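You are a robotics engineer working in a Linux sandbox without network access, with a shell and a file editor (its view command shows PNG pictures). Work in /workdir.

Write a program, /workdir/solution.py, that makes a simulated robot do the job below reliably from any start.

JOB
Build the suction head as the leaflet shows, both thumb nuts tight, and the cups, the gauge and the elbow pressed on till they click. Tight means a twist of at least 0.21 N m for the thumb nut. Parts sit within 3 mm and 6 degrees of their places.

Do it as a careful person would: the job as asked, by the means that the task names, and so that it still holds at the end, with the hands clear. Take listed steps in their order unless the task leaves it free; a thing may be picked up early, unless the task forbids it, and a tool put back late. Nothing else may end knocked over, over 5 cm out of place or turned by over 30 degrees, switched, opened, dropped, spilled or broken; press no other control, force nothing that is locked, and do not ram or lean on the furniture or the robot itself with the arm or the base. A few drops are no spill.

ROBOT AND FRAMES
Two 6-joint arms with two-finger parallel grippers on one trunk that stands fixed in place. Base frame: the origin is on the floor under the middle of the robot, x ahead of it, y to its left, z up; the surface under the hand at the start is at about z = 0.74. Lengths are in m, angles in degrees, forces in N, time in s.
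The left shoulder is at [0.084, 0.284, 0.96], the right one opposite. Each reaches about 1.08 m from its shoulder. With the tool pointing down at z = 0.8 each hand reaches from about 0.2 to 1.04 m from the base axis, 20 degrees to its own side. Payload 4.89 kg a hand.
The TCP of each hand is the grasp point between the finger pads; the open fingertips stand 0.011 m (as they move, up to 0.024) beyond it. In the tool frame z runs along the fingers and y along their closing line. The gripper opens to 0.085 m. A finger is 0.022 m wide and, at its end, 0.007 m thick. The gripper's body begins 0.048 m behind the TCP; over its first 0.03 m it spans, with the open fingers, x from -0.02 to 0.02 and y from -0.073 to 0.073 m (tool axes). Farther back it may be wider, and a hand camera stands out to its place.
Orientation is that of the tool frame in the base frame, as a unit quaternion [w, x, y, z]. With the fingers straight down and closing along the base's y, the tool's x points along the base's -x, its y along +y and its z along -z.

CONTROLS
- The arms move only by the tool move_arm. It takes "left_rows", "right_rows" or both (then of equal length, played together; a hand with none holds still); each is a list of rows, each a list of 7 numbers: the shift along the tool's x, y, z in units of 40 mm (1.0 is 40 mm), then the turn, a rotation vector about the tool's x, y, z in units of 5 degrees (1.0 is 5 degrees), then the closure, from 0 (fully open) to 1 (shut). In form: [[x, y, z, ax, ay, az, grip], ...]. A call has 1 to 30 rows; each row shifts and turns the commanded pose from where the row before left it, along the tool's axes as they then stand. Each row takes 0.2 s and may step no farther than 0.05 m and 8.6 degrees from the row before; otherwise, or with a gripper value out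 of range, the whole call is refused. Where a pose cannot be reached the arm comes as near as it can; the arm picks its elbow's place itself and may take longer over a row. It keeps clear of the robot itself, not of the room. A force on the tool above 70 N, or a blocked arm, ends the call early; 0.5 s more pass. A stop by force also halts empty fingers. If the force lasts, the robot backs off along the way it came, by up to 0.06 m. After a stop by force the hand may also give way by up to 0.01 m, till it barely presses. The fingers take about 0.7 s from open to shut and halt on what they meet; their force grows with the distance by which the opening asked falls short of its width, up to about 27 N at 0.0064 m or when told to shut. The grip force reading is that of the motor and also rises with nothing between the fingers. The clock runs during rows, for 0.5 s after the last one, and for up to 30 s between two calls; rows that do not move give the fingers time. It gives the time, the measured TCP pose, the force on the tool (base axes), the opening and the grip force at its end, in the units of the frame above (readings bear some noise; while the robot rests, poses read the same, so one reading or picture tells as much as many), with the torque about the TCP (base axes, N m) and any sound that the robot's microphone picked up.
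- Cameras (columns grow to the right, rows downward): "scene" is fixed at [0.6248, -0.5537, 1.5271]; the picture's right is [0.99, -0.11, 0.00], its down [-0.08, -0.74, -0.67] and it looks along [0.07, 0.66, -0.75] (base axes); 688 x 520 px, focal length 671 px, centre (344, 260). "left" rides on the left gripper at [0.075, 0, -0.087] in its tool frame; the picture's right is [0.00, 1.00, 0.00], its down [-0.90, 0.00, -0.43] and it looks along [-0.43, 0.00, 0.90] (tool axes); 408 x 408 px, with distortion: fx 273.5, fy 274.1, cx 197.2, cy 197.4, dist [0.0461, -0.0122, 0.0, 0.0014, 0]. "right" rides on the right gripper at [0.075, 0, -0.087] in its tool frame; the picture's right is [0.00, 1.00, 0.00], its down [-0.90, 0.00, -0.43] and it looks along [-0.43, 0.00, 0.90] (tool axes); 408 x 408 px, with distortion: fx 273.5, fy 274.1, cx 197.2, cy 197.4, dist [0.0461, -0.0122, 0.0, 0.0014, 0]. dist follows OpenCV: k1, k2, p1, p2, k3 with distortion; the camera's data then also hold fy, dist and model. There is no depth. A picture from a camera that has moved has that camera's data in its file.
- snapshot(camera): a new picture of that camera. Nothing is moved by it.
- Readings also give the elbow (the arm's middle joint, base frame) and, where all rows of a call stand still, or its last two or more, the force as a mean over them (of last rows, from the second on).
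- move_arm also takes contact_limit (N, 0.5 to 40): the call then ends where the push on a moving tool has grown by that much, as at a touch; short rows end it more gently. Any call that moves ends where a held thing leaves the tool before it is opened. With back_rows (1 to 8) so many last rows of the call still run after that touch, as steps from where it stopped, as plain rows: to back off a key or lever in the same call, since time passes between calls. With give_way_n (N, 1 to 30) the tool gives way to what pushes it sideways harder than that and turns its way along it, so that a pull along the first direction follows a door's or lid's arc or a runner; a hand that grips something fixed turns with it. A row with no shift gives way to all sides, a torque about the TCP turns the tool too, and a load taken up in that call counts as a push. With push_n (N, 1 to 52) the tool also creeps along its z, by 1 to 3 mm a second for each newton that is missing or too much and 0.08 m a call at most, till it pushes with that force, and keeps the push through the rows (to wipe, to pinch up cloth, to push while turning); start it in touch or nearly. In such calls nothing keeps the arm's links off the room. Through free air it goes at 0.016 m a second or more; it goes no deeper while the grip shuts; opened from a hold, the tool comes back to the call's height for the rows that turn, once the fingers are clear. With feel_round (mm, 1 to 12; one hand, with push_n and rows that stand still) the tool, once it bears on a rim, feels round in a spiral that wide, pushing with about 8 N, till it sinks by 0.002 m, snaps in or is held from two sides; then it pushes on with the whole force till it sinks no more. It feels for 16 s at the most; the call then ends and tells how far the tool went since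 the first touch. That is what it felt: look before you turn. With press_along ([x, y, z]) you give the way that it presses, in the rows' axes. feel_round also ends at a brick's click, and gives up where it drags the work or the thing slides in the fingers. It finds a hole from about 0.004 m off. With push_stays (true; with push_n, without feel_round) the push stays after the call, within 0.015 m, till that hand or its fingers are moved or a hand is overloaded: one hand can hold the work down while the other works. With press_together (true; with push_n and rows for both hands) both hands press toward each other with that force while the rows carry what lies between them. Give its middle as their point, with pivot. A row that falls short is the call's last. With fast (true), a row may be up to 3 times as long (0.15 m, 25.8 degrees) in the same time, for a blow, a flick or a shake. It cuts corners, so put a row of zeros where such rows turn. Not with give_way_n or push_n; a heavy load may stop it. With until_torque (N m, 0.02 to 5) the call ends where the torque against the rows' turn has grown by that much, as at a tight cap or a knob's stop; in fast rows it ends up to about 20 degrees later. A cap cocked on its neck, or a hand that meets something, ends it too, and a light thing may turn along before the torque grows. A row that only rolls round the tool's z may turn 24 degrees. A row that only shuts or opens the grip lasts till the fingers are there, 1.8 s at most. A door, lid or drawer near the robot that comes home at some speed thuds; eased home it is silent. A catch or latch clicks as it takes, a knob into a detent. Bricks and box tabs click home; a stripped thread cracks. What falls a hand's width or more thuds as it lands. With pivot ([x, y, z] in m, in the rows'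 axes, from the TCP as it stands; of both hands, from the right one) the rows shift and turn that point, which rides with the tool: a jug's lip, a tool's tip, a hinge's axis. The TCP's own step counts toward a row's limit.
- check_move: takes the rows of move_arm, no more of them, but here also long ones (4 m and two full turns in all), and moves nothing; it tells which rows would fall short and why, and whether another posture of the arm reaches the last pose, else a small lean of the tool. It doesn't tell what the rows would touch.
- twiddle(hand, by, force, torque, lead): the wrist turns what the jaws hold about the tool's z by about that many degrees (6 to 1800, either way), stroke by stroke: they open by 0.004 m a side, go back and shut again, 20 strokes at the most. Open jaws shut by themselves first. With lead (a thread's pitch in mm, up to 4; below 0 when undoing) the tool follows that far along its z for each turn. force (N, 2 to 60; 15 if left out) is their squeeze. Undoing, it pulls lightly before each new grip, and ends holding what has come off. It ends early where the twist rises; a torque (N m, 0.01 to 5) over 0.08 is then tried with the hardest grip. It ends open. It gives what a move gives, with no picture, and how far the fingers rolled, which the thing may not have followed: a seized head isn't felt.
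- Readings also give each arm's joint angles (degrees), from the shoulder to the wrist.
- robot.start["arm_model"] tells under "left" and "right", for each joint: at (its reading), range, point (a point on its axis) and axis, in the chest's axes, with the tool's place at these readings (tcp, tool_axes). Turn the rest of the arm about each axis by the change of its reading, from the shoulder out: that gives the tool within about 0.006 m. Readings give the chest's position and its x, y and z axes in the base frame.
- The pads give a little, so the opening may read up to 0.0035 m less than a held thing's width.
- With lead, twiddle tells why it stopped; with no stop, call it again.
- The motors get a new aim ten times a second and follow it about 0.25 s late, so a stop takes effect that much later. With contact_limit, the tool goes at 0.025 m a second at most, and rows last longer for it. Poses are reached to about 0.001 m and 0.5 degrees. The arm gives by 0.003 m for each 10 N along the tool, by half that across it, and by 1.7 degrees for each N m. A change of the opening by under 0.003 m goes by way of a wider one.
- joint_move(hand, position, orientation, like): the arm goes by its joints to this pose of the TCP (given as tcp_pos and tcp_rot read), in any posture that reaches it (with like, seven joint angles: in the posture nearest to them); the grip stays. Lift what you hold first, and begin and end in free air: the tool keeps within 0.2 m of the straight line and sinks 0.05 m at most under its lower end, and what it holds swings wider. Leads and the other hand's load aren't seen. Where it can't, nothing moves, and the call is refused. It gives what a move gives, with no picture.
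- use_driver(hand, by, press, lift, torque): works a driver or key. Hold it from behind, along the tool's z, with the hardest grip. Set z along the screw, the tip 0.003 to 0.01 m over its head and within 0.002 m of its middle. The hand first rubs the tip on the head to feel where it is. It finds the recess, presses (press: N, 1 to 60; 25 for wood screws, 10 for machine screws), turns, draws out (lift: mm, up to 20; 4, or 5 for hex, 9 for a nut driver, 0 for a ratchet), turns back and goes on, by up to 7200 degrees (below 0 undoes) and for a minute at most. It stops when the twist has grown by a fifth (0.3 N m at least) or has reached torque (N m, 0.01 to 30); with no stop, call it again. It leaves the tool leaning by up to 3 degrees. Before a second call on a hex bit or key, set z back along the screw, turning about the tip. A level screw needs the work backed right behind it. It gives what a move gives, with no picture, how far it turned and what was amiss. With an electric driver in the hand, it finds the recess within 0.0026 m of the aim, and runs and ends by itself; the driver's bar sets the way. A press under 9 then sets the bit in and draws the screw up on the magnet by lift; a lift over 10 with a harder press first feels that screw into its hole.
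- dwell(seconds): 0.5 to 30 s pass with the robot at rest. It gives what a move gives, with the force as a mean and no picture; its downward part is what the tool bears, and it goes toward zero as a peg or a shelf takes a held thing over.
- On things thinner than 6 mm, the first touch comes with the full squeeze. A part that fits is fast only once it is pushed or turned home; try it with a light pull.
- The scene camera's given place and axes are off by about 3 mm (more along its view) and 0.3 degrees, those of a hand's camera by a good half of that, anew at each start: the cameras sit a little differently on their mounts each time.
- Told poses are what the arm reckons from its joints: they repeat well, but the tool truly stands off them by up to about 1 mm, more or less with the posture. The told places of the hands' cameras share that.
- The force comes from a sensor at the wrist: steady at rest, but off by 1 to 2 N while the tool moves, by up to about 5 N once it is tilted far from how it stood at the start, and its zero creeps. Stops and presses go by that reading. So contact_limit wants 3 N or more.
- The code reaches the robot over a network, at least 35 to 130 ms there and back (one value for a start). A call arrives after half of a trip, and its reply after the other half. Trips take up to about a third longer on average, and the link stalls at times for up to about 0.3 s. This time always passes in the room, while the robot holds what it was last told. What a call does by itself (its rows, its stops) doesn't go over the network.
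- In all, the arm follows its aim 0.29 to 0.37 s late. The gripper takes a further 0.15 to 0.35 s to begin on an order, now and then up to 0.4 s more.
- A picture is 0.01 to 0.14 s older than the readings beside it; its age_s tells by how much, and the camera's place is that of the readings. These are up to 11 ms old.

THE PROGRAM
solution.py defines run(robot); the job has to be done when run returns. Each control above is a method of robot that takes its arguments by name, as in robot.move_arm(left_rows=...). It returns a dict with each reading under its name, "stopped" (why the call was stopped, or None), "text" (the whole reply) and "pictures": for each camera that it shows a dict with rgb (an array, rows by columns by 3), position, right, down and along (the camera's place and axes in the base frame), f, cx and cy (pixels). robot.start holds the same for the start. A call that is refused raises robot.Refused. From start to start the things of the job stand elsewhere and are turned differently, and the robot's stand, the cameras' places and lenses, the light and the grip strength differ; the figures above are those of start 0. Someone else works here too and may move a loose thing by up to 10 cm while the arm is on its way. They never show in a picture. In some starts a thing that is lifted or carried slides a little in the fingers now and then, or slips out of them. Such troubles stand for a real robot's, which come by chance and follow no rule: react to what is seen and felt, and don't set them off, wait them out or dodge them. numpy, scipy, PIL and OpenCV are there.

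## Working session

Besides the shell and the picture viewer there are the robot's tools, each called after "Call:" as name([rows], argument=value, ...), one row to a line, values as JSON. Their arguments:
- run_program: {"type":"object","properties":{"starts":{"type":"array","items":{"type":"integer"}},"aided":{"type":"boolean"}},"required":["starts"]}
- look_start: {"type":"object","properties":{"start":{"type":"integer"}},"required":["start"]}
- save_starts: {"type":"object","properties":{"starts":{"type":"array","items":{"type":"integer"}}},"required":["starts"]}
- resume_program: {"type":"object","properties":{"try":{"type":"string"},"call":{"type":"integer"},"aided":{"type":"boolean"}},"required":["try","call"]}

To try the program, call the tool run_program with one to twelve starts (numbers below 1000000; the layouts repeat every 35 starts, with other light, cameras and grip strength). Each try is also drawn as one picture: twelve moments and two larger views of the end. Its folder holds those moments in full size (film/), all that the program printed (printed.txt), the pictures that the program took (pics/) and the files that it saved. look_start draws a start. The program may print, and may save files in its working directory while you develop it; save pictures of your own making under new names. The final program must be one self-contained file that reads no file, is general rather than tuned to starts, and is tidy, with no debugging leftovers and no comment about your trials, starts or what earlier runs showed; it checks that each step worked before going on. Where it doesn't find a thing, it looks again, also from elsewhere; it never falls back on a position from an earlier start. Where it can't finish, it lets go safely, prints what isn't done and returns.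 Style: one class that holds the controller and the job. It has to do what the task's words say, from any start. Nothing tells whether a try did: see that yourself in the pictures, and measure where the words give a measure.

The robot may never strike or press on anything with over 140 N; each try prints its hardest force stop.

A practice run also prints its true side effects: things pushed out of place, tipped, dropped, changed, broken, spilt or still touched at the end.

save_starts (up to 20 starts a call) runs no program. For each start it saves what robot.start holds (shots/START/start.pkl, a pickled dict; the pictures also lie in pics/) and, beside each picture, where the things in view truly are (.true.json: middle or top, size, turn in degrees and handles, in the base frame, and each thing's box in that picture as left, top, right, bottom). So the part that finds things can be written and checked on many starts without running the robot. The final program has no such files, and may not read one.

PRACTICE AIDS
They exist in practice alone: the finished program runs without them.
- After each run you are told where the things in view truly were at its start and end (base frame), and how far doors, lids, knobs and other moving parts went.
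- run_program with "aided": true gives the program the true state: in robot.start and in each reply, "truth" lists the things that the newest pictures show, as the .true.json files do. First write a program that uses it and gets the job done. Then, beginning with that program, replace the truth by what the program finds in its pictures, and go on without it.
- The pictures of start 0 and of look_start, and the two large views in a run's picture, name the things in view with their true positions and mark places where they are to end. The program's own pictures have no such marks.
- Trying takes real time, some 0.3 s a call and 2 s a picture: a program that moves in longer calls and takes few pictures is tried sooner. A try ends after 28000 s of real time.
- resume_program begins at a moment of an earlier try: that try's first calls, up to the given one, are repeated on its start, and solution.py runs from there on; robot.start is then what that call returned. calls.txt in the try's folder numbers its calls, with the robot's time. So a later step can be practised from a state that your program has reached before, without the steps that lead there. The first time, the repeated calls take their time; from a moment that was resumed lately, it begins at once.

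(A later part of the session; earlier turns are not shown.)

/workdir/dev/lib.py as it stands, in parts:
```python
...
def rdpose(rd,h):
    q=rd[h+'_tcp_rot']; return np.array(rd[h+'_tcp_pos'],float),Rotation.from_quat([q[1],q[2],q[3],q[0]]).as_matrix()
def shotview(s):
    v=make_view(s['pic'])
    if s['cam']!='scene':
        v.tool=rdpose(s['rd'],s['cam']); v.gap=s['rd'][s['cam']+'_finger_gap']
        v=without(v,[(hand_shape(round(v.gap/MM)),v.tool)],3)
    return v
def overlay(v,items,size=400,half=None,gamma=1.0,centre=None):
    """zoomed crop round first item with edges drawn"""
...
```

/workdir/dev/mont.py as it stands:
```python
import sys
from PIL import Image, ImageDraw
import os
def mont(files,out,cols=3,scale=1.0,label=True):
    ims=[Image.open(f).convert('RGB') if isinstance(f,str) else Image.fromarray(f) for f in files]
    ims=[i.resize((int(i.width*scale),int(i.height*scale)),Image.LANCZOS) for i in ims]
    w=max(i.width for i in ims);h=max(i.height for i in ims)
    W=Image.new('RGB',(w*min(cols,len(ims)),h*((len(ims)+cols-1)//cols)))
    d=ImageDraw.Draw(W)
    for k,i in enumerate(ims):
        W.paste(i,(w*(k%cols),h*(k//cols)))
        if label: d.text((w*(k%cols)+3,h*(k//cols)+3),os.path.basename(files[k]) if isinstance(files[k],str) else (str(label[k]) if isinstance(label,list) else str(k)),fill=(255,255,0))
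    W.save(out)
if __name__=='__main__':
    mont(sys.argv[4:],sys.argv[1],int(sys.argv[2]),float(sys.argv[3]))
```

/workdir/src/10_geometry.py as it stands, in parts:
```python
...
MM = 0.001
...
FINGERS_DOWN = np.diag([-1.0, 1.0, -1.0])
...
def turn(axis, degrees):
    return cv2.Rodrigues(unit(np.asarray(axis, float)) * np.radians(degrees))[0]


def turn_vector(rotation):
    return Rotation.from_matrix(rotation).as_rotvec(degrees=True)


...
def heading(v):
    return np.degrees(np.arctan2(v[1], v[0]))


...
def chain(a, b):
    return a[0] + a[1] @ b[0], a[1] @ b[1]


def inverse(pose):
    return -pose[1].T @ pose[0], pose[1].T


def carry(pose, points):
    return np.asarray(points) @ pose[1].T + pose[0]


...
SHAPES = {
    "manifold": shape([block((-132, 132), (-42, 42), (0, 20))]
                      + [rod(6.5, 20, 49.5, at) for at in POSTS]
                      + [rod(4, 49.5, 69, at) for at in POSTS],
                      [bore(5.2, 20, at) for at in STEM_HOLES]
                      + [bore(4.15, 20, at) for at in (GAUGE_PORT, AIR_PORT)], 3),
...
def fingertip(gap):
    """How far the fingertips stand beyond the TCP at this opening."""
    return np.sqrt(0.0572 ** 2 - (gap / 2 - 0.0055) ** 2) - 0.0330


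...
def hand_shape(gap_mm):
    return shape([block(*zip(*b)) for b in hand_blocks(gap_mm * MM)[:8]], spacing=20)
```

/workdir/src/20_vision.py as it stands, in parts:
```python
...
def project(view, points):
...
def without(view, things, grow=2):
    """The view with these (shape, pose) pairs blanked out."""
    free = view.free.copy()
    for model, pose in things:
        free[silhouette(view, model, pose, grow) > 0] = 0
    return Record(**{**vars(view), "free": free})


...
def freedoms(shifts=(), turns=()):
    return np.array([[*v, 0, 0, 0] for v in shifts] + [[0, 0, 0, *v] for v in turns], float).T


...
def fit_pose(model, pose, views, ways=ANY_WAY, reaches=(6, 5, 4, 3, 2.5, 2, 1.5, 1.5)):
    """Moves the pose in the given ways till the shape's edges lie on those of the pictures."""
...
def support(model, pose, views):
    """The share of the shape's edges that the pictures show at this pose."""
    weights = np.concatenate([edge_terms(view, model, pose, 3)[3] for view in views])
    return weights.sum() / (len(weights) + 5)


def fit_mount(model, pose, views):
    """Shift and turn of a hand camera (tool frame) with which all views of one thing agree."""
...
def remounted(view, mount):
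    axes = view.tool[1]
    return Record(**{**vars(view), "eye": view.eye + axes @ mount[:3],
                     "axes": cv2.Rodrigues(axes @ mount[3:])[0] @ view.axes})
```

```bash
cd /workdir; sed -e 's/array//g; s/None \[\]//; s/  */ /g' runs/006_start30/log.txt | cut -c1-260 | head -64
```

```text
right [-1.1509 1.1025 0.5058 -0.0835 2.7566 -0.7266] [0.7279 0.0147 0.7398]
left [-1.8488 -0.2593 0.4026 1.3465 0.0581 -0.2627] [0.7263 0.0139 0.7408]
fit stem [ 0.7189 -0.5711 0. ] 0.6165115917695548
shut 55.4 [0.627 0.267 0.8151] [0.4, 1.7, 0.7] [-0.05, 0.08, -0.01] 0.008 ([0.626, 0.267, 0.783], 0, -83.0, ([ 1. , 0.2, 32.1])) 
lift 57.3 [0.6263 0.2674 0.8905] [-0.3, 0.6, 0.2] [-0.09, -0.04, 0.0] 0.008 ([0.625, 0.268, 0.858], 0, -83.0, ([ 1.2, 0.6, 32.5])) 
over 63.1 [0.7363 0.0826 0.8333] [0.0, 0.7, -0.7] [-0.11, 0.0, 0.0] 0.008 ([0.736, 0.084, 0.801], 0, -163.0, ([ 1.4, -0.1, 32.3])) 
man [ 0.1153 -0.0515 0. ] 0.6416724412583306
ready 65.5 [0.7365 0.083 0.8315] [-0.2, 0.3, -0.4] [-0.05, -0.01, 0.0] 0.008 ([0.736, 0.084, 0.8], 0, -162.0, ([ 0.8, -0.2, 31.5])) 
 sink 66.7 [0.7366 0.0829 0.8294] [0.2, 0.7, -0.4] [-0.14, 0.03, 0.02] 0.008 ([0.736, 0.084, 0.798], 0, -162.0, ([ 0.9, -0.3, 31.4])) 
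 sink 67.9 [0.7367 0.0828 0.8289] [-0.2, 0.1, 2.7] [-0.03, 0.06, 0.02] 0.008 ([0.736, 0.084, 0.797], 0, -162.0, ([ 1. , -0.4, 31.9])) 
 sink 69.4 [0.7368 0.0829 0.8288] [-0.8, 0.3, 5.8] [0.02, 0.1, 0.01] 0.008 ([0.736, 0.084, 0.797], 1, -162.0, ([ 0.9, -0.6, 31.8])) 
 sink 70.6 [0.7371 0.0828 0.8287] [-0.9, 0.6, 9.7] [0.03, 0.19, 0.02] 0.008 ([0.737, 0.084, 0.797], 1, -162.0, ([ 0.9, 0.1, 31.7])) 
 sink 71.8 [0.7372 0.083 0.8287] [-1.4, -0.2, 13.4] [-0.04, 0.1, 0.02] 0.008 ([0.737, 0.084, 0.797], 1, -162.0, ([ 0.8, 0. , 31.7])) 
open 73.5 [0.7372 0.083 0.8288] [-0.1, 0.6, 0.1] [-0.1, -0.01, 0.02] 0.0204 ([0.743, 0.046, 0.766], 95, -171.0, ([-38. , -0.9, 62.5])) 
up 75.1 [0.7367 0.0835 0.8615] [0.2, 0.3, 0.2] [-0.07, 0.04, -0.01] 0.0204 ([0.743, 0.046, 0.766], 95, -171.0, ([-38.8, -0.5, 95.2])) 
fit stem [ 0.857 -0.1376 0. ] 0.6456867434414303
shut 87.2 [0.6331 0.2076 0.8149] [0.4, 0.6, 0.1] [-0.1, 0.06, -0.01] 0.008 ([0.632, 0.208, 0.783], 0, -84.0, ([ 1. , 0.3, 31.9])) 
lift 89.1 [0.6326 0.2082 0.89 ] [-0.2, 0.6, -0.5] [-0.09, -0.04, -0.01] 0.008 ([0.632, 0.208, 0.858], 1, -85.0, ([ 0.9, -0. , 32. ])) 
over 94.8 [0.7454 0.0392 0.839 ] [0.9, 1.1, 8.8] [-0.05, -0.04, 0.0] 0.008 ([0.746, 0.04, 0.807], 0, -164.0, ([ 0.9, 0.6, 32. ])) 
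man [-0.1723 -0.4866 0. ] 0.687881755635155
ready 97.2 [0.7452 0.0387 0.8383] [3.2, 1.3, 19.9] [-0.01, -0.08, -0.03] 0.008 ([0.746, 0.04, 0.806], 1, -163.0, ([ 1.4, 0.6, 32.3])) 
contact 98.4 [0.7463 0.0383 0.8368] [-0.1, 0.6, 0.9] [-0.09, 0.02, -0.01] 0.008 ([0.747, 0.04, 0.807], 2, -163.0, ([ 1.8, 0.6, 29.8])) stopped in row 3 (left hand): the force on the tool changed by as much as was asked; the commanded pose now lies on the row's
still 99.7 [0.7462 0.0383 0.8372] [0.0, 0.7, -0.7] [-0.1, 0.02, -0.01] 0.008 ([0.747, 0.04, 0.807], 2, -163.0, ([ 1.8, 0.7, 30.2])) 
open 100.9 [0.7463 0.0383 0.8373] [-0.2, 0.4, -0.3] [-0.05, -0.01, 0.0] 0.0204 ([0.745, 0.046, 0.766], 95, -171.0, ([ 8.5, -1.1, 71.2])) 
up 102.5 [0.7457 0.0383 0.8772] [0.3, 0.5, -0.2] [-0.08, 0.05, -0.03] 0.0204 ([0.745, 0.046, 0.766], 95, -171.0, ([ 8.8, -0.8, 111.1])) 
fit stem [ 1.3921 -0.4371 0. ] 0.6564644475791002
shut 114.8 [0.6867 0.2738 0.8151] [-0.3, 0.4, 0.2] [-0.05, -0.02, 0.02] 0.008 ([0.685, 0.274, 0.783], 0, -84.0, ([ 1.8, 0.1, 32.1])) 
lift 116.7 [0.686 0.2735 0.8895] [-0.4, -0.1, 0.0] [-0.01, -0.04, -0.03] 0.008 ([0.685, 0.274, 0.858], 0, -84.0, ([ 1.1, 0.4, 31.5])) 
over 122.4 [ 0.7515 -0.0037 0.8335] [0.2, 0.0, -0.1] [0.0, 0.02, -0.01] 0.008 ([0.751, -0.002, 0.801], 0, -164.0, ([ 1.7, -0.1, 32.5])) 
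man [0.1464 0.179 0. ] 0.7024803784783463
ready 124.8 [ 0.7519 -0.0045 0.8317] [0.2, 0.0, 0.3] [-0.01, 0.03, 0.0] 0.008 ([0.752, -0.003, 0.8], 0, -164.0, ([ 1.6, 0.4, 31.7])) 
feel 143.0 [ 0.7502 -0.0071 0.8149] [2.0, -2.0, 6.4] [-0.24, 0.02, 0.0] 0.0076 ([0.75, -0.005, 0.784], 2, -154.0, ([ 2.4, 0. , 30.9])) None ['the left tool went since the first touch: [-0.002, -0.0021, -0.001]']
still 144.4 [ 0.7502 -0.0069 0.8149] [1.9, -1.4, 6.4] [-0.24, 0.03, 0.0] 0.0076 ([0.75, -0.005, 0.784], 2, -154.0, ([ 2.2, -0. , 30.9])) 
open 146.1 [ 0.7502 -0.0069 0.8149] [0.0, 0.6, -0.3] [-0.08, 0.01, -0.01] 0.0204 ([0.75, -0.005, 0.784], 0, -154.0, ([ 2.2, -0. , 30.9])) 
up 147.7 [ 0.749 -0.0055 0.8509] [0.4, 0.5, -0.7] [-0.1, 0.08, 0.01] 0.0204 ([0.75, -0.005, 0.784], 0, -154.0, ([ 0.4, 1. , 66.9])) 
fit stem [ 0.5037 -0.2983 0. ] 0.6058516327001736
shut 160.0 [0.693 0.2135 0.815 ] [0.5, 0.6, 0.7] [-0.07, 0.09, -0.01] 0.008 ([0.692, 0.214, 0.783], 0, -84.0, ([ 1.1, 0.5, 32. ])) 
lift 161.9 [0.6927 0.2138 0.8904] [-0.4, 0.1, -0.1] [-0.02, -0.04, -0.02] 0.008 ([0.691, 0.214, 0.858], 1, -83.0, ([ 1.5, 0.1, 32.4])) 
over 167.7 [ 0.76 -0.0474 0.8337] [0.4, 0.4, 0.1] [-0.06, 0.06, 0.02] 0.008 ([0.76, -0.046, 0.802], 0, -163.0, ([ 1.4, 0.2, 31.7])) 
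man [-0.2125 0.0113 0. ] 0.1925187348027686
ready 170.0 [ 0.7592 -0.0481 0.8316] [0.6, 0.3, -0.7] [-0.05, 0.12, 0.0] 0.008 ([0.759, -0.046, 0.799], 0, -163.0, ([ 2.1, 0.1, 32.6])) 
feel off 177.0 [ 0.7578 -0.0488 0.8158] [-0.8, 0.3, 0.8] [-0.06, -0.01, 0.01] 0.008 ([0.758, -0.047, 0.784], 0, -159.0, ([ 2.1, 0.4, 31.8])) stopped in row 5 (left hand): it sank and bears again, or is held from two sides; the commanded pose is now the measure
open 178.3 [ 0.7578 -0.0488 0.8158] [0.4, 0.8, 0.0] [-0.1, 0.07, 0.01] 0.0196 ([0.758, -0.048, 0.784], 0, -159.0, ([ 1.1, 0.2, 31.8])) 
up 179.9 [ 0.758 -0.049 0.8558] [0.2, 0.8, 0.2] [-0.13, 0.02, -0.01] 0.0196 ([0.758, -0.048, 0.784], 0, -159.0, ([ 1.8, -0.2, 71.8])) 
fit sleeve [1.3828 0.9779 0. ] 0.7892876479848289
shut 195.7 [ 0.7288 -0.4333 0.7719] [-0.1, 0.3, 0.7] [-0.04, -0.03, -0.02] 0.0156 ([0.727, -0.433, 0.752], 0, -20.0, ([ 1.8, 0.3, 19.9])) 
lift 198.0 [ 0.7277 -0.4331 0.8898] [-0.5, 0.4, -0.3] [-0.07, -0.06, -0.04] 0.0156 ([0.726, -0.433, 0.87], 0, -20.0, ([ 1.7, 0.1, 19.8])) 
over 204.2 [0.7357 0.0827 0.8588] [0.4, 0.3, -0.3] [-0.04, 0.06, -0.02] 0.0156 ([0.736, 0.081, 0.839], 0, 80.0, ([ 1.8, 0. , 19.8])) 
man [0.0831 0.1736 0. ] 0.5506375497029127
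ready 206.6 [0.7375 0.0824 0.8557] [0.1, -0.2, -0.1] [0.02, 0.01, 0.0] 0.0156 ([0.737, 0.081, 0.836], 0, 80.0, ([ 1.3, 0.7, 19.7])) 
 sink 207.8 [0.7375 0.0826 0.8534] [-0.2, 0.0, 1.0] [0.0, -0.03, -0.02] 0.0156 ([0.737, 0.081, 0.833], 0, 80.0, ([ 1.5, 0.8, 20.4])) 
 sink 209.0 [0.7376 0.0825 0.8504] [-1.0, -0.2, 0.5] [0.02, -0.14, -0.02] 0.0156 ([0.737, 0.081, 0.83], 0, 80.0, ([ 1.4, 0.9, 20.4])) 
 sink 210.3 [0.7375 0.0826 0.8475] [0.8, -0.2, -0.5] [0.01, 0.09, -0.01] 0.0156 ([0.737, 0.081, 0.827], 0, 80.0, ([ 1.5, 0.8, 20.5])) 
 sink 211.5 [0.7375 0.0825 0.8444] [0.4, 0.6, 0.4] [-0.08, 0.05, -0.01] 0.0156 ([0.737, 0.081, 0.824], 0, 80.0, ([ 1.4, 0.8, 20.4])) 
 sink 212.8 [0.7374 0.0826 0.8414] [0.3, -0.2, 0.8] [0.02, 0.05, -0.01] 0.0156 ([0.737, 0.081, 0.821], 0, 80.0, ([ 1.6, 0.7, 20.4])) 
 sink 214.0 [0.7374 0.0826 0.8386] [-1.0, -0.3, 0.0] [0.04, -0.14, 0.0] 0.0156 ([0.737, 0.081, 0.818], 0, 80.0, ([ 1.6, 0.7, 20.6])) 
 sink 215.2 [0.7375 0.0828 0.8355] [-0.8, 0.3, -0.2] [-0.02, -0.11, -0.01] 0.0156 ([0.737, 0.081, 0.815], 0, 80.0, ([ 1.7, 0.8, 20.5])) 
 sink 216.5 [0.7376 0.0826 0.8324] [0.5, -0.7, -0.3] [0.11, 0.08, -0.02] 0.0156 ([0.737, 0.081, 0.812], 0, 80.0, ([ 1.5, 0.9, 20.4])) 
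 sink 217.7 [0.7378 0.0828 0.8295] [-0.3, 0.2, -0.1] [-0.03, -0.06, -0.01] 0.0156 ([0.737, 0.081, 0.809], 0, 80.0, ([ 1.7, 1.1, 20.5])) 
 sink 218.9 [0.7377 0.0829 0.8262] [0.1, -0.2, -0.4] [0.03, -0.01, -0.01] 0.0156 ([0.737, 0.081, 0.806], 0, 80.0, ([ 1.8, 1. , 20.2])) 
 sink 220.2 [0.7379 0.0827 0.8232] [-0.3, 0.1, 0.0] [-0.01, -0.05, 0.01] 0.0156 ([0.737, 0.081, 0.803], 0, 81.0, ([ 1.6, 1.2, 20.2])) 
 sink 221.4 [0.7375 0.0829 0.8203] [-0.2, 0.0, -0.4] [0.02, -0.02, -0.01] 0.0156 ([0.737, 0.081, 0.8], 0, 81.0, ([ 1.8, 0.8, 20.3])) 
 sink 222.7 [0.7376 0.083 0.8172] [-0.2, -0.1, 0.9] [0.02, -0.03, -0.01] 0.0156 ([0.737, 0.081, 0.797], 0, 81.0, ([ 1.9, 1. , 20.2])) 
 sink 223.9 [0.7376 0.0829 0.8143] [-0.3, 0.4, -0.1] [-0.07, -0.04, -0.02] 0.0156 ([0.737, 0.081, 0.794], 0, 81.0, ([ 1.8, 0.9, 20.3])) 
```

```bash
cd /workdir && sed -e 's/array//g; s/None \[\]//; s/  */ /g' runs/006_start30/log.txt | cut -c1-170 | tail -42 | head -40 | grep -v -E "^(lift|open)"; python3 - <<'EOF'
exec(open('/workdir/dev/lib.py').read())
S=pickle.load(open('runs/006_start30/shots.pkl','rb'))
I=[i for i,s in enumerate(S) if s['tag'].startswith(('stem','bar'))]
I=I[:5]+I[18:19]+I[-5:]+[i for i,s in enumerate(S) if s['tag']=='sleeve_over'][-1:]
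mont([S[i]['pic']['rgb'] for i in I],'v/a.png',6,0.8,[str(i)+S[i]['tag'] for i in I])
EOF
```

```text
over 286.4 [ 0.7523 -0.004 0.8589] [-0.6, 0.3, -0.5] [-0.04, -0.09, -0.01] 0.016 ([0.752, -0.005, 0.839], 0, -50.0, ([ 1. , 0.5, 19.9])) 
man [0.2116 0.2592 0. ] 0.5412696876706297
ready 288.8 [ 0.7522 -0.0044 0.857 ] [-0.6, 0.2, 0.2] [-0.03, -0.09, -0.02] 0.016 ([0.752, -0.005, 0.837], 0, -50.0, ([ 0.6, 0.4, 20. ])) 
contact 292.7 [ 0.7515 -0.0043 0.7974] [-0.5, 0.1, 1.3] [-0.01, -0.07, -0.02] 0.016 ([0.751, -0.005, 0.778], 0, -50.0, ([ 0.6, 0.7, 19.4])) stopped in row 16 (right hand)
up 295.6 [ 0.7521 -0.0046 0.8373] [0.0, 0.4, 0.1] [-0.06, -0.01, -0.03] 0.0276 ([0.751, -0.005, 0.778], 0, -49.0, ([ 0.2, 1.3, 59.3])) 
fit sleeve [1.3059 0.25 0. ] 0.8025097630778222
shut 308.7 [ 0.8759 -0.2158 0.7721] [-0.6, 0.0, 0.0] [-0.01, -0.08, -0.02] 0.0156 ([0.875, -0.216, 0.752], 0, -138.0, ([ 0.8, -0.3, 20.1])) 
over 317.1 [ 0.7601 -0.048 0.858 ] [0.1, 0.0, 0.5] [0.0, -0.01, -0.01] 0.0156 ([0.76, -0.049, 0.838], 0, -38.0, ([ 0.9, 0.2, 20. ])) 
man [ 0.1155 -0.1979 0. ] 0.594140132389384
ready 319.5 [ 0.7589 -0.0476 0.8572] [0.5, 0.1, -0.4] [-0.01, 0.07, -0.02] 0.0156 ([0.758, -0.048, 0.838], 0, -38.0, ([ 0.3, 0.9, 19.2])) 
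contact 323.4 [ 0.7591 -0.0473 0.7974] [0.2, -0.1, 1.2] [0.0, 0.06, -0.02] 0.0156 ([0.758, -0.048, 0.778], 0, -38.0, ([ 0.6, 1.1, 19.4])) stopped in row 16 (right hand): 
up 326.3 [ 0.7585 -0.0474 0.8373] [-0.1, -0.1, -0.3] [-0.01, -0.01, -0.03] 0.0276 ([0.758, -0.048, 0.778], 0, -38.0, ([ 0.8, 0.4, 59.3])) 
fit bar [1.8847 0.7304 0. ] 0.7992097778640078
shut 337.9 [0.8372 0.001 0.7746] [-0.6, 0.0, 0.5] [0.0, -0.11, 0.01] 0.024 ([0.836, 0.0, 0.757], 0, -90.0, ([ 1. , 1.2, 17.6])) 
over 344.5 [0.7489 0.0176 0.8477] [0.6, -0.5, -1.3] [0.06, 0.09, -0.01] 0.024 ([0.748, 0.017, 0.83], 0, -80.0, ([ 0.5, 1. , 17.7])) 
man [-0.4229 0.0479 0. ] 0.2929401740559111
ready 346.8 [0.7488 0.0177 0.845 ] [-0.6, 0.3, -1.1] [-0.06, -0.07, -0.01] 0.024 ([0.748, 0.017, 0.828], 0, -80.0, ([ 0.5, 1. , 17. ])) 
 sink 348.1 [0.7489 0.0179 0.8435] [0.8, 0.2, -1.1] [-0.05, 0.11, 0.0] 0.024 ([0.748, 0.017, 0.826], 0, -80.0, ([ 0.7, 1.1, 17.5])) 
 sink 349.3 [0.7489 0.0178 0.8411] [0.8, -0.5, -1.5] [0.05, 0.1, 0.0] 0.024 ([0.749, 0.017, 0.824], 0, -80.0, ([ 0.7, 0.1, 17.1])) 
 sink 350.5 [0.7488 0.0179 0.839 ] [0.3, 0.1, -0.5] [-0.04, 0.04, 0.0] 0.024 ([0.749, 0.017, 0.821], 0, -80.0, ([ 0.8, 0. , 18. ])) 
 sink 351.8 [0.7489 0.0176 0.8375] [-0.1, -0.1, -0.1] [0.01, -0.04, 0.0] 0.024 ([0.749, 0.017, 0.82], 0, -80.0, ([ 0.5, 0.1, 17.5])) 
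 sink 353.1 [0.7481 0.0172 0.8353] [0.1, -1.2, -0.5] [0.17, 0.0, -0.02] 0.024 ([0.748, 0.016, 0.818], 0, -80.0, ([ 1.1, 0.4, 17.3])) 
 sink 354.3 [0.7481 0.0172 0.8336] [-0.1, -0.5, -1.6] [0.06, -0.03, -0.01] 0.024 ([0.748, 0.016, 0.816], 0, -80.0, ([ 1.1, 0.4, 17.6])) 
 sink 355.6 [0.7482 0.0171 0.8309] [0.3, 0.8, -0.4] [-0.11, 0.03, -0.01] 0.024 ([0.748, 0.016, 0.814], 0, -80.0, ([ 1. , 0.4, 16.9])) 
 sink 356.8 [0.7482 0.0174 0.8292] [-0.4, 0.0, -1.0] [0.08, -0.04, -0.01] 0.024 ([0.748, 0.016, 0.812], 0, -80.0, ([ 1.3, 0.5, 17.2])) 
 sink 358.1 [0.7478 0.0174 0.8267] [-1.1, -0.2, -0.9] [0.14, -0.03, -0.07] 0.024 ([0.748, 0.016, 0.809], 0, -80.0, ([ 1.3, 0.1, 17.7])) 
 sink 359.3 [0.7479 0.0174 0.8256] [0.1, -0.4, -0.5] [0.08, 0.04, -0.05] 0.024 ([0.748, 0.016, 0.808], 0, -80.0, ([ 1.3, 0.2, 17.6])) 
 sink 360.5 [0.7478 0.0174 0.8231] [0.0, -0.1, -1.8] [0.02, 0.05, -0.03] 0.024 ([0.748, 0.016, 0.806], 0, -80.0, ([ 1.3, 0.1, 17.1])) 
 sink 361.8 [0.7482 0.0174 0.8207] [-0.1, 0.1, -1.3] [-0.01, 0.03, -0.03] 0.024 ([0.748, 0.016, 0.803], 0, -80.0, ([ 1.3, 0.5, 17.7])) 
 sink 363.0 [0.7478 0.0176 0.8193] [0.1, 1.0, -1.6] [-0.14, 0.04, -0.02] 0.024 ([0.748, 0.016, 0.802], 0, -80.0, ([ 1.5, 0.1, 17.3])) 
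 sink 364.2 [0.7478 0.0173 0.817 ] [0.3, -0.1, -0.7] [0.01, 0.06, -0.02] 0.024 ([0.748, 0.016, 0.8], 0, -80.0, ([ 1.2, 0.1, 17. ])) 
 sink 365.5 [0.748 0.0173 0.8156] [-0.4, 0.1, -1.0] [-0.02, -0.06, -0.02] 0.024 ([0.748, 0.016, 0.798], 0, -80.0, ([ 1.2, 0.3, 17.6])) 
 sink 366.7 [0.7479 0.0176 0.8141] [0.4, 0.2, 2.7] [0.09, 0.14, -0.02] 0.024 ([0.748, 0.017, 0.797], 0, -80.0, ([ 0.5, 0. , 17.1])) 
 sink 368.0 [0.7479 0.0177 0.8139] [-0.2, -0.2, 3.8] [0.14, 0.1, -0.03] 0.024 ([0.748, 0.017, 0.796], 0, -80.0, ([ 0.6, 0. , 17.9])) 
 sink 369.2 [0.7479 0.0179 0.8136] [-1.1, -0.7, 7.3] [0.2, 0.16, -0.01] 0.024 ([0.748, 0.017, 0.796], 0, -80.0, ([ 0.9, 0.1, 17.6])) 
 sink 370.4 [0.7479 0.0179 0.8134] [-3.2, 0.2, 11.2] [0.15, 0.2, -0.02] 0.024 ([0.748, 0.017, 0.796], 0, -80.0, ([ 0.9, 0.1, 17.4])) 
```

View /workdir/v/a.png

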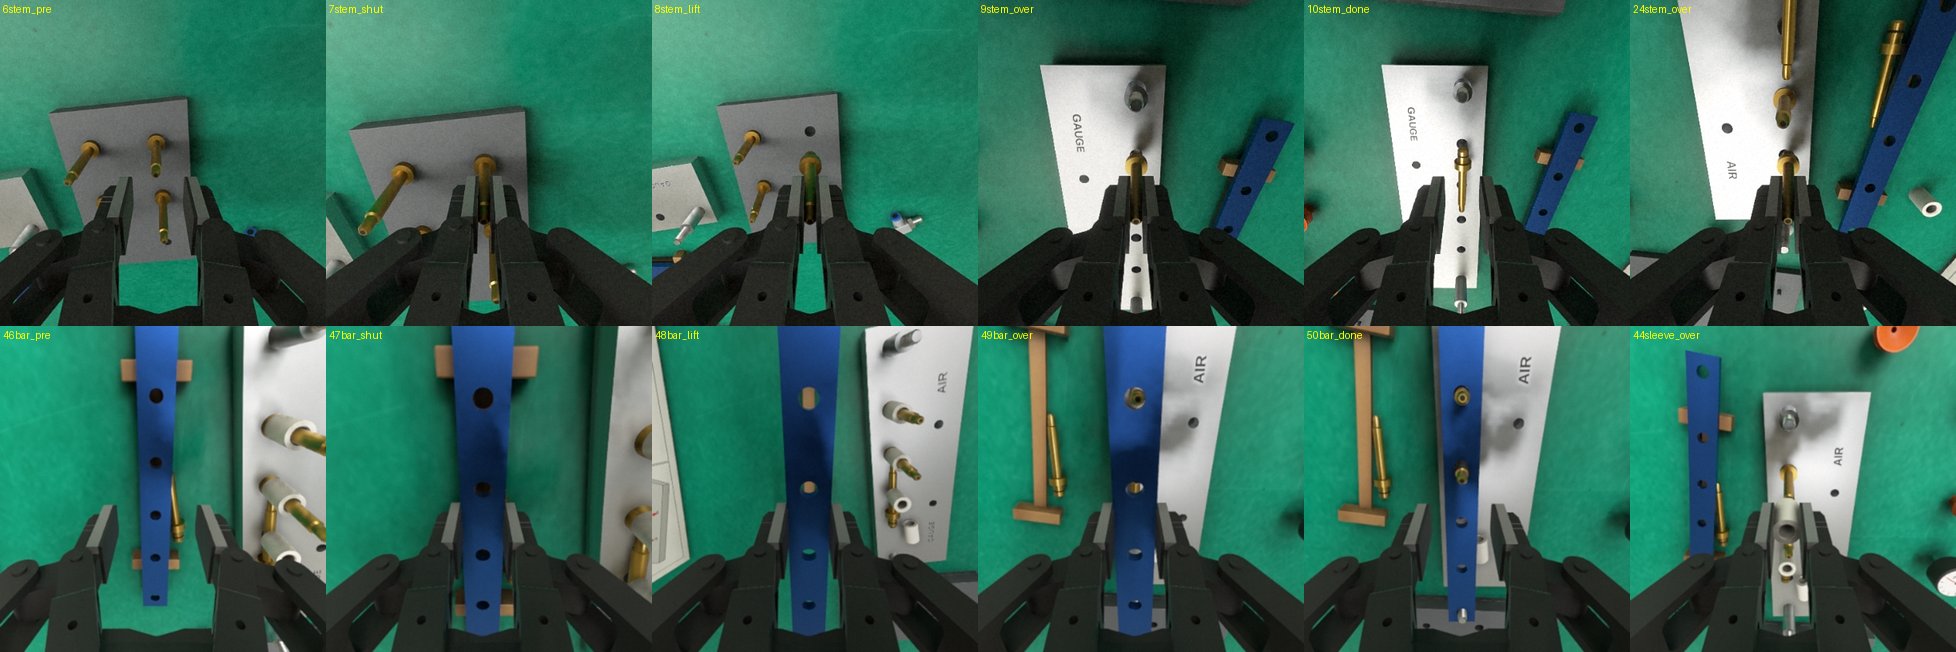

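```bash
cd /workdir
cat > /tmp/t2.py <<'EOF'
exec(open('/workdir/dev/lib.py').read())
S=pickle.load(open('runs/006_start30/shots.pkl','rb'))
M=SHAPES['manifold']; p0=(np.array([0.726,0.014,0.74]),turn(Z,-80))
mounts={}
for h,I in (('right',range(3)),('left',range(3,6))):
    mounts[h],p=fit_mount(M,p0,[shotview(S[i]) for i in I]); mounts[h][2]+=p[0][2]-0.7403; print(mounts[h]*1000,p[0])
TIP=dict(stem=.045,sleeve=.008,bar=-.003);WID=dict(stem=.008,sleeve=.016,bar=.024)
ims=[];tags=[]
for i,s in enumerate(S):
    n,_,k=s['tag'].partition('_')
    if k in('shut','lift','over'):
        v=remounted(shotview(s),mounts[s['cam']]); v.free[:]=1; v=without(v,[(hand_shape(round(v.gap/MM)),v.tool)],1)
        q0=chain(v.tool,(np.array([0,0,TIP[n]+fingertip(WID[n])]),FINGERS_DOWN)); R=v.tool[1]
        out=[]
        for ways in (freedoms(R.T[:2]),freedoms(R.T,R.T[:2])):
            q=fit_pose(SHAPES[n],q0,[v],ways); r=chain(inverse(v.tool),q)
            out+=[(r[0]*1000).round(1),turn_vector(r[1]@FINGERS_DOWN).round(1),round(support(SHAPES[n],q,[v]),2)]
        print(i,s['tag'],*out)
        if i in (7,8,9,27,29,39): ims.append(overlay(v,[(SHAPES[n],q)],480,gamma=0.6)); tags.append(s['tag'])
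S=pickle.load(open('runs/004_start0/shots.pkl','rb'))
for i in (14,15):
    v=shotview(S[i]); t=rdpose(S[i]['rd'],'left'); v=without(v,[(hand_shape(8),t)])
    q=fit_pose(SHAPES['stem'],chain(t,(np.array([0,0,.08]),FINGERS_DOWN)),[v],reaches=(10,8,6,5,4,3,2,2,1.5)); ims.append(overlay(v,[(SHAPES['stem'],q)],480,half=50,centre=project(v,carry(q,[0,0,.012])))); tags.append('side')
mont(ims,'v/a.png',4,1,tags)
EOF
python3 /tmp/t2.py
```

```text
[-1.1509  1.1025 -0.0124 -0.0835  2.7566 -0.7266] [0.7279 0.0147 0.7398]
[-1.8496 -0.2565  0.8612  1.3609  0.0607 -0.2637] [0.7263 0.0139 0.7408]
7 stem_shut [-0.1  0.  69.2] [0. 0. 0.] 0.55 [ 0.1 -0.1 68.4] [ 0.5 -0.6  0. ] 0.59
8 stem_lift [ 0.   0.2 69.2] [0. 0. 0.] 0.59 [ 0.8  0.2 67.5] [-0.3 -0.1 -0. ] 0.64
9 stem_over [ 0.7  0.2 69.2] [0. 0. 0.] 0.56 [ 1.5  0.1 68.5] [0.1 1.3 0. ] 0.61
12 stem_shut [-0.1 -0.2 69.2] [0. 0. 0.] 0.54 [-0.  -0.  68.4] [-0.2 -0.7 -0. ] 0.58
13 stem_lift [-0.4  0.  69.2] [0. 0. 0.] 0.6 [-1.2  0.  70.5] [ 0.1 -0.8 -0. ] 0.66
14 stem_over [ 0.4  0.1 69.2] [0. 0. 0.] 0.6 [ 1.5  0.1 66.9] [0.  0.2 0. ] 0.68
17 stem_shut [ 0.3 -0.7 69.2] [0. 0. 0.] 0.51 [ 0.9 -1.  67.4] [ 0.8 -0.6  0. ] 0.51
18 stem_lift [-0.  -0.4 69.2] [0. 0. 0.] 0.61 [-0.2 -0.6 69.3] [ 0.5 -0.6  0. ] 0.65
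19 stem_over [ 0.3  0.2 69.2] [0. 0. 0.] 0.56 [ 0.9  0.2 68.6] [-0.1  0.9  0. ] 0.62
22 stem_shut [ 0.4 -0.  69.2] [0. 0. 0.] 0.49 [ 1.3  0.1 67.3] [-0.3  0.2  0. ] 0.55
23 stem_lift [ 0.3 -0.3 69.2] [0. 0. 0.] 0.59 [ 1.5 -0.3 66.4] [-0.1 -0.3  0. ] 0.64
24 stem_over [ 0.8  0.3 69.2] [0. 0. 0.] 0.59 [ 1.1  0.3 68.9] [-0.1  0.7  0. ] 0.62
27 sleeve_shut [-0.   0.3 32.1] [0. 0. 0.] 0.56 [ 0.2  0.1 31.3] [ 0.8 -1.5 -0. ] 0.58
28 sleeve_lift [-0.5  0.6 32.1] [0. 0. 0.] 0.59 [-1.   0.5 32.6] [ 0.3 -0.7 -0. ] 0.63
29 sleeve_over [ 1.8 -0.8 32.1] [0. 0. 0.] 0.41 [ 2.1 -0.8 34.1] [ 1.6  9.9 -0.2] 0.3
32 sleeve_shut [ 0.5  0.2 32.1] [0. 0. 0.] 0.58 [-0.1 -0.1 32.8] [ 0.9 -0.7 -0. ] 0.63
33 sleeve_lift [ 0.1  0.3 32.1] [0. 0. 0.] 0.61 [-0.5 -0.1 32.8] [ 1.2 -0.4 -0. ] 0.66
34 sleeve_over [ 1.9 -0.7 32.1] [0. 0. 0.] 0.62 [ 0.4 -0.7 36.1] [ 2.3  9.1 -0.1] 0.46
37 sleeve_shut [-0.8  0.3 32.1] [0. 0. 0.] 0.62 [-0.9  0.3 31.9] [ 0.  -0.8 -0. ] 0.65
38 sleeve_lift [-0.8  0.2 32.1] [0. 0. 0.] 0.63 [-0.7  0.2 31.7] [ 0.2 -1.  -0. ] 0.65
39 sleeve_over [ 1.4 -0.6 32.1] [0. 0. 0.] 0.46 [ 1.2 -0.4 31.9] [-0.3 -1.   0. ] 0.48
42 sleeve_shut [-1.2  0.3 32.1] [0. 0. 0.] 0.59 [-1.1  0.1 31.7] [ 0.6 -1.   0. ] 0.63
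43 sleeve_lift [-1.3  0.3 32.1] [0. 0. 0.] 0.62 [-1.3  0.2 31.8] [ 0.6 -1.3 -0. ] 0.65
44 sleeve_over [ 0.6 -0.6 32.1] [0. 0. 0.] 0.52 [ 0.3 -0.4 32.1] [-0.6 -1.5  0. ] 0.53
47 bar_shut [ 0.4 -0.5 20.8] [0. 0. 0.] 0.64 [ 0.6 -0.5 20.3] [-0.5 -0.3  0. ] 0.7
48 bar_lift [ 0.6 -0.8 20.8] [0. 0. 0.] 0.61 [ 0.8 -0.7 20.3] [-1.  -0.6  0. ] 0.69
49 bar_over [ 0.5 -0.7 20.8] [0. 0. 0.] 0.65 [ 0.9 -0.7 20.2] [ 0.2 -0.3 -0. ] 0.71
```

View /workdir/v/a.png

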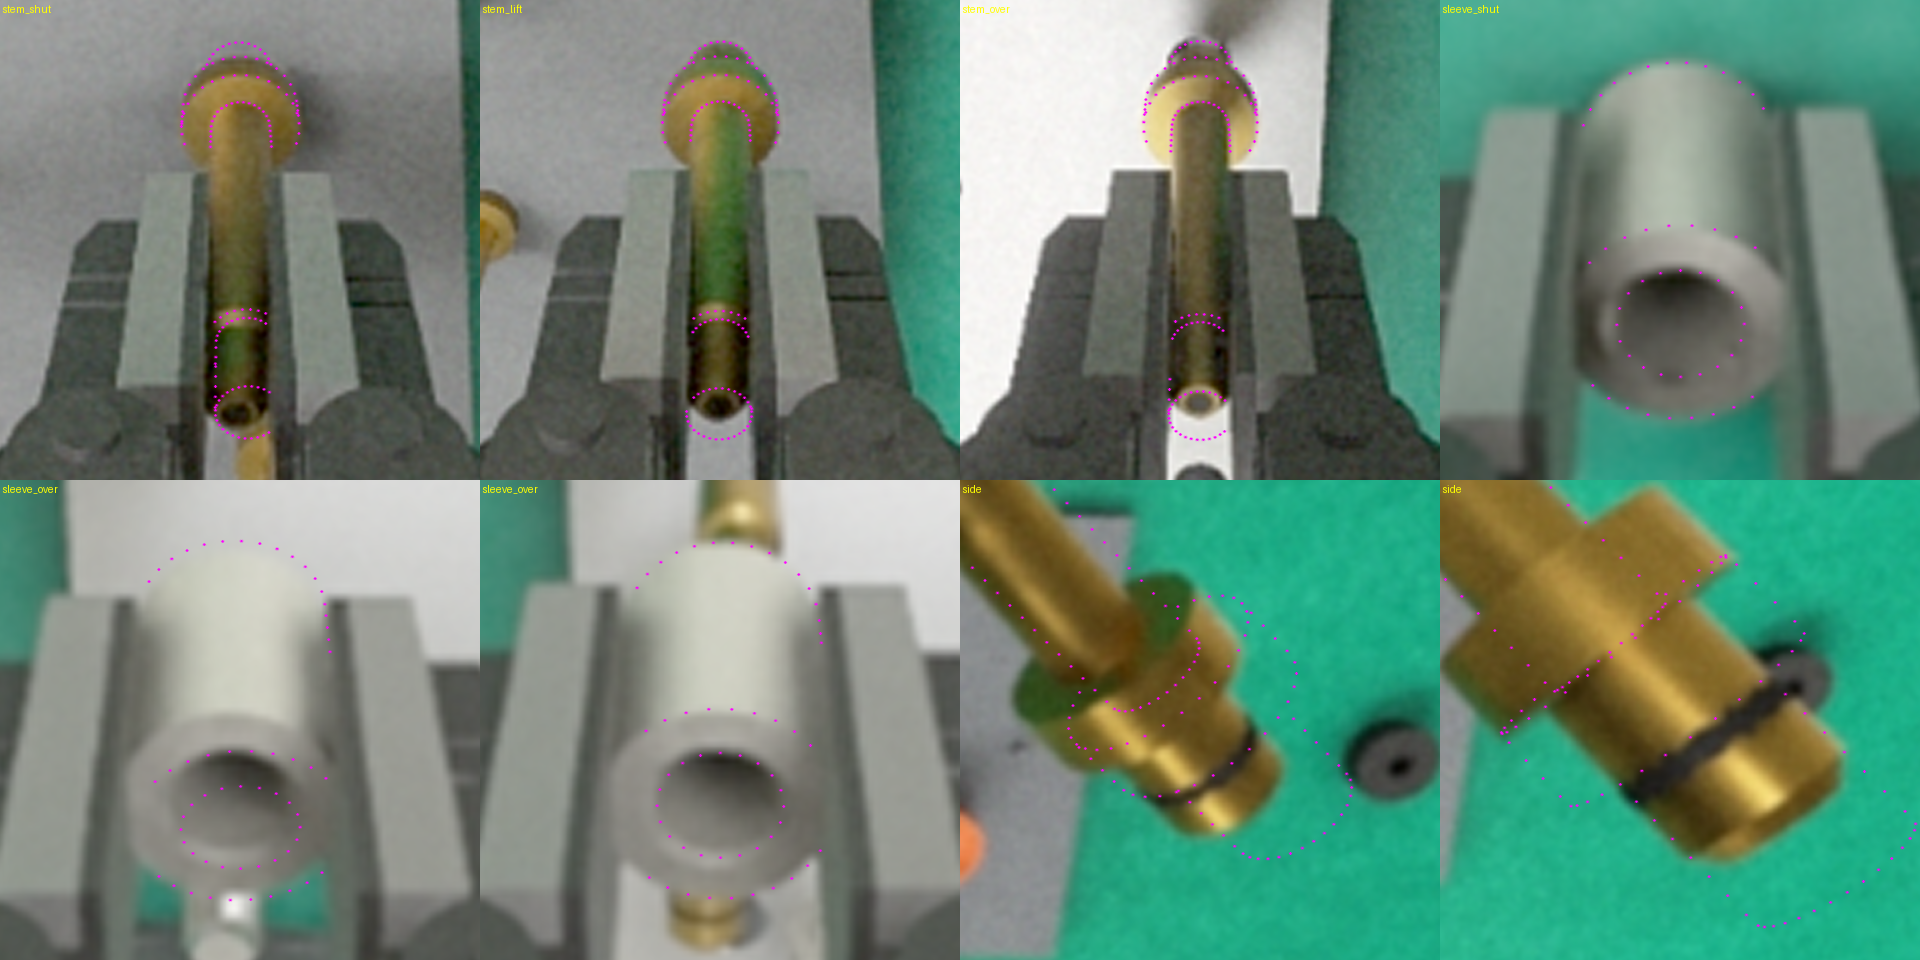

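```bash
cd /workdir && cat > /tmp/t3.py <<'EOF'
exec(open('/workdir/dev/lib.py').read())
S=pickle.load(open('runs/006_start30/shots.pkl','rb'))
for i in [0,1,2,27,28,29,33,34,38,39,48,49,3,4,5,7,8,9,13,14]:
    s=S[i]; v=shotview(s); r=chain(inverse(v.tool),(v.eye,v.axes))
    g=v.rgb.mean(2)
    print(i,s['cam'],s['tag'],round(heading(-v.tool[1][:,0])),(r[0]*1000).round(1),r[1][:,2].round(4),r[1][:,0].round(4))
for a,b in ((28,29),(33,34),(38,39),(8,9),(13,14)):
    A,B=[S[k]['pic']['rgb'].astype(np.float32).mean(2) for k in (a,b)]
    gr=lambda I:np.hypot(cv2.Sobel(np.log(I+10),cv2.CV_32F,1,0),cv2.Sobel(np.log(I+10),cv2.CV_32F,0,1))
    print(a,b,'fingers',cv2.phaseCorrelate(gr(A)[290:400,20:380],gr(B)[290:400,20:380]))
ims=[cv2.resize((255*(S[k]['pic']['rgb'][190:330,130:270]/255)**.6).astype(np.uint8),(420,420),interpolation=cv2.INTER_CUBIC) for k in (38,39,43,44)]
mont(ims,'v/a.png',4)
EOF
python3 /tmp/t3.py
```

```text
0 right cal 0 [ 74.   -0.4 -86.9] [-0.4304  0.0006  0.9026] [-0.0013  1.     -0.0013]
1 right cal 70 [ 75.   -1.4 -87.3] [-0.4315  0.0021  0.9021] [ 0.0007  1.     -0.002 ]
2 right cal 150 [ 76.6  -0.1 -87.2] [-0.4331 -0.0011  0.9014] [0.001  1.     0.0017]
27 right sleeve_shut 0 [ 73.9  -0.4 -87.5] [-0.4297  0.001   0.903 ] [ 0.0005  1.     -0.0008]
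28 right sleeve_lift 0 [ 73.3  -0.1 -87.3] [-0.43    0.0009  0.9028] [ 0.0013  1.     -0.0004]
29 right sleeve_over 100 [ 75.9  -1.3 -87.3] [-0.4327 -0.0001  0.9015] [-0.0004  1.     -0.0001]
33 right sleeve_lift 0 [ 73.4  -0.2 -87.4] [-0.4293  0.      0.9032] [-0.0013  1.     -0.0007]
34 right sleeve_over 99 [ 75.7  -1.5 -87.3] [-0.4319  0.0005  0.9019] [-0.0007  1.     -0.0009]
38 right sleeve_lift 0 [ 73.5  -0.4 -87.6] [-0.4287  0.0018  0.9034] [ 0.0007  1.     -0.0017]
39 right sleeve_over 99 [ 75.9  -1.1 -87.2] [-0.4313 -0.0009  0.9022] [-0.0005  1.      0.0008]
48 right bar_lift 89 [ 75.5  -1.6 -87.4] [-0.4317  0.0015  0.902 ] [-0.0006  1.     -0.0019]
49 right bar_over 99 [ 75.5  -1.3 -87.5] [-0.4306  0.001   0.9025] [ 0.0007  1.     -0.0007]
3 left cal 0 [ 74.7   0.1 -87.4] [-0.4302  0.0014  0.9027] [ 0.0007  1.     -0.0011]
4 left cal -70 [ 74.9   0.6 -87.2] [-0.4295 -0.0013  0.903 ] [-0.0013  1.      0.0009]
5 left cal -150 [ 75.4  -0.1 -87.4] [-0.4293 -0.0001  0.9032] [0.0009 1.     0.0006]
7 left stem_shut 0 [ 74.7  -0.2 -87.8] [-0.4294  0.0011  0.9031] [-0.0007  1.     -0.0015]
8 left stem_lift 0 [ 74.8   0.  -87.4] [-0.4299  0.0016  0.9029] [-0.0001  1.     -0.0018]
9 left stem_over -80 [ 75.2   0.5 -87.5] [-0.4282 -0.0012  0.9037] [0.0014 1.     0.0019]
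13 left stem_lift 0 [ 74.4   0.1 -87.6] [-0.4298  0.0016  0.9029] [ 0.0015  1.     -0.0011]
14 left stem_over -80 [ 74.8   0.3 -87.3] [-0.4292  0.0001  0.9032] [ 0.0001  1.     -0.0001]
28 29 fingers ((-0.0025533420223098346, -0.03295916313425096), 0.776014213208799)
33 34 fingers ((0.03765010557464166, -0.10949533839176695), 0.7464397465741193)
38 39 fingers ((-0.0352564560924975, -0.15472917641901063), 0.6930949762132432)
8 9 fingers ((0.007416662113428174, -0.0626816934694574), 0.6468999740812513)
13 14 fingers ((-0.02509910980887753, -0.007232115392277194), 0.6742255284168102)
```

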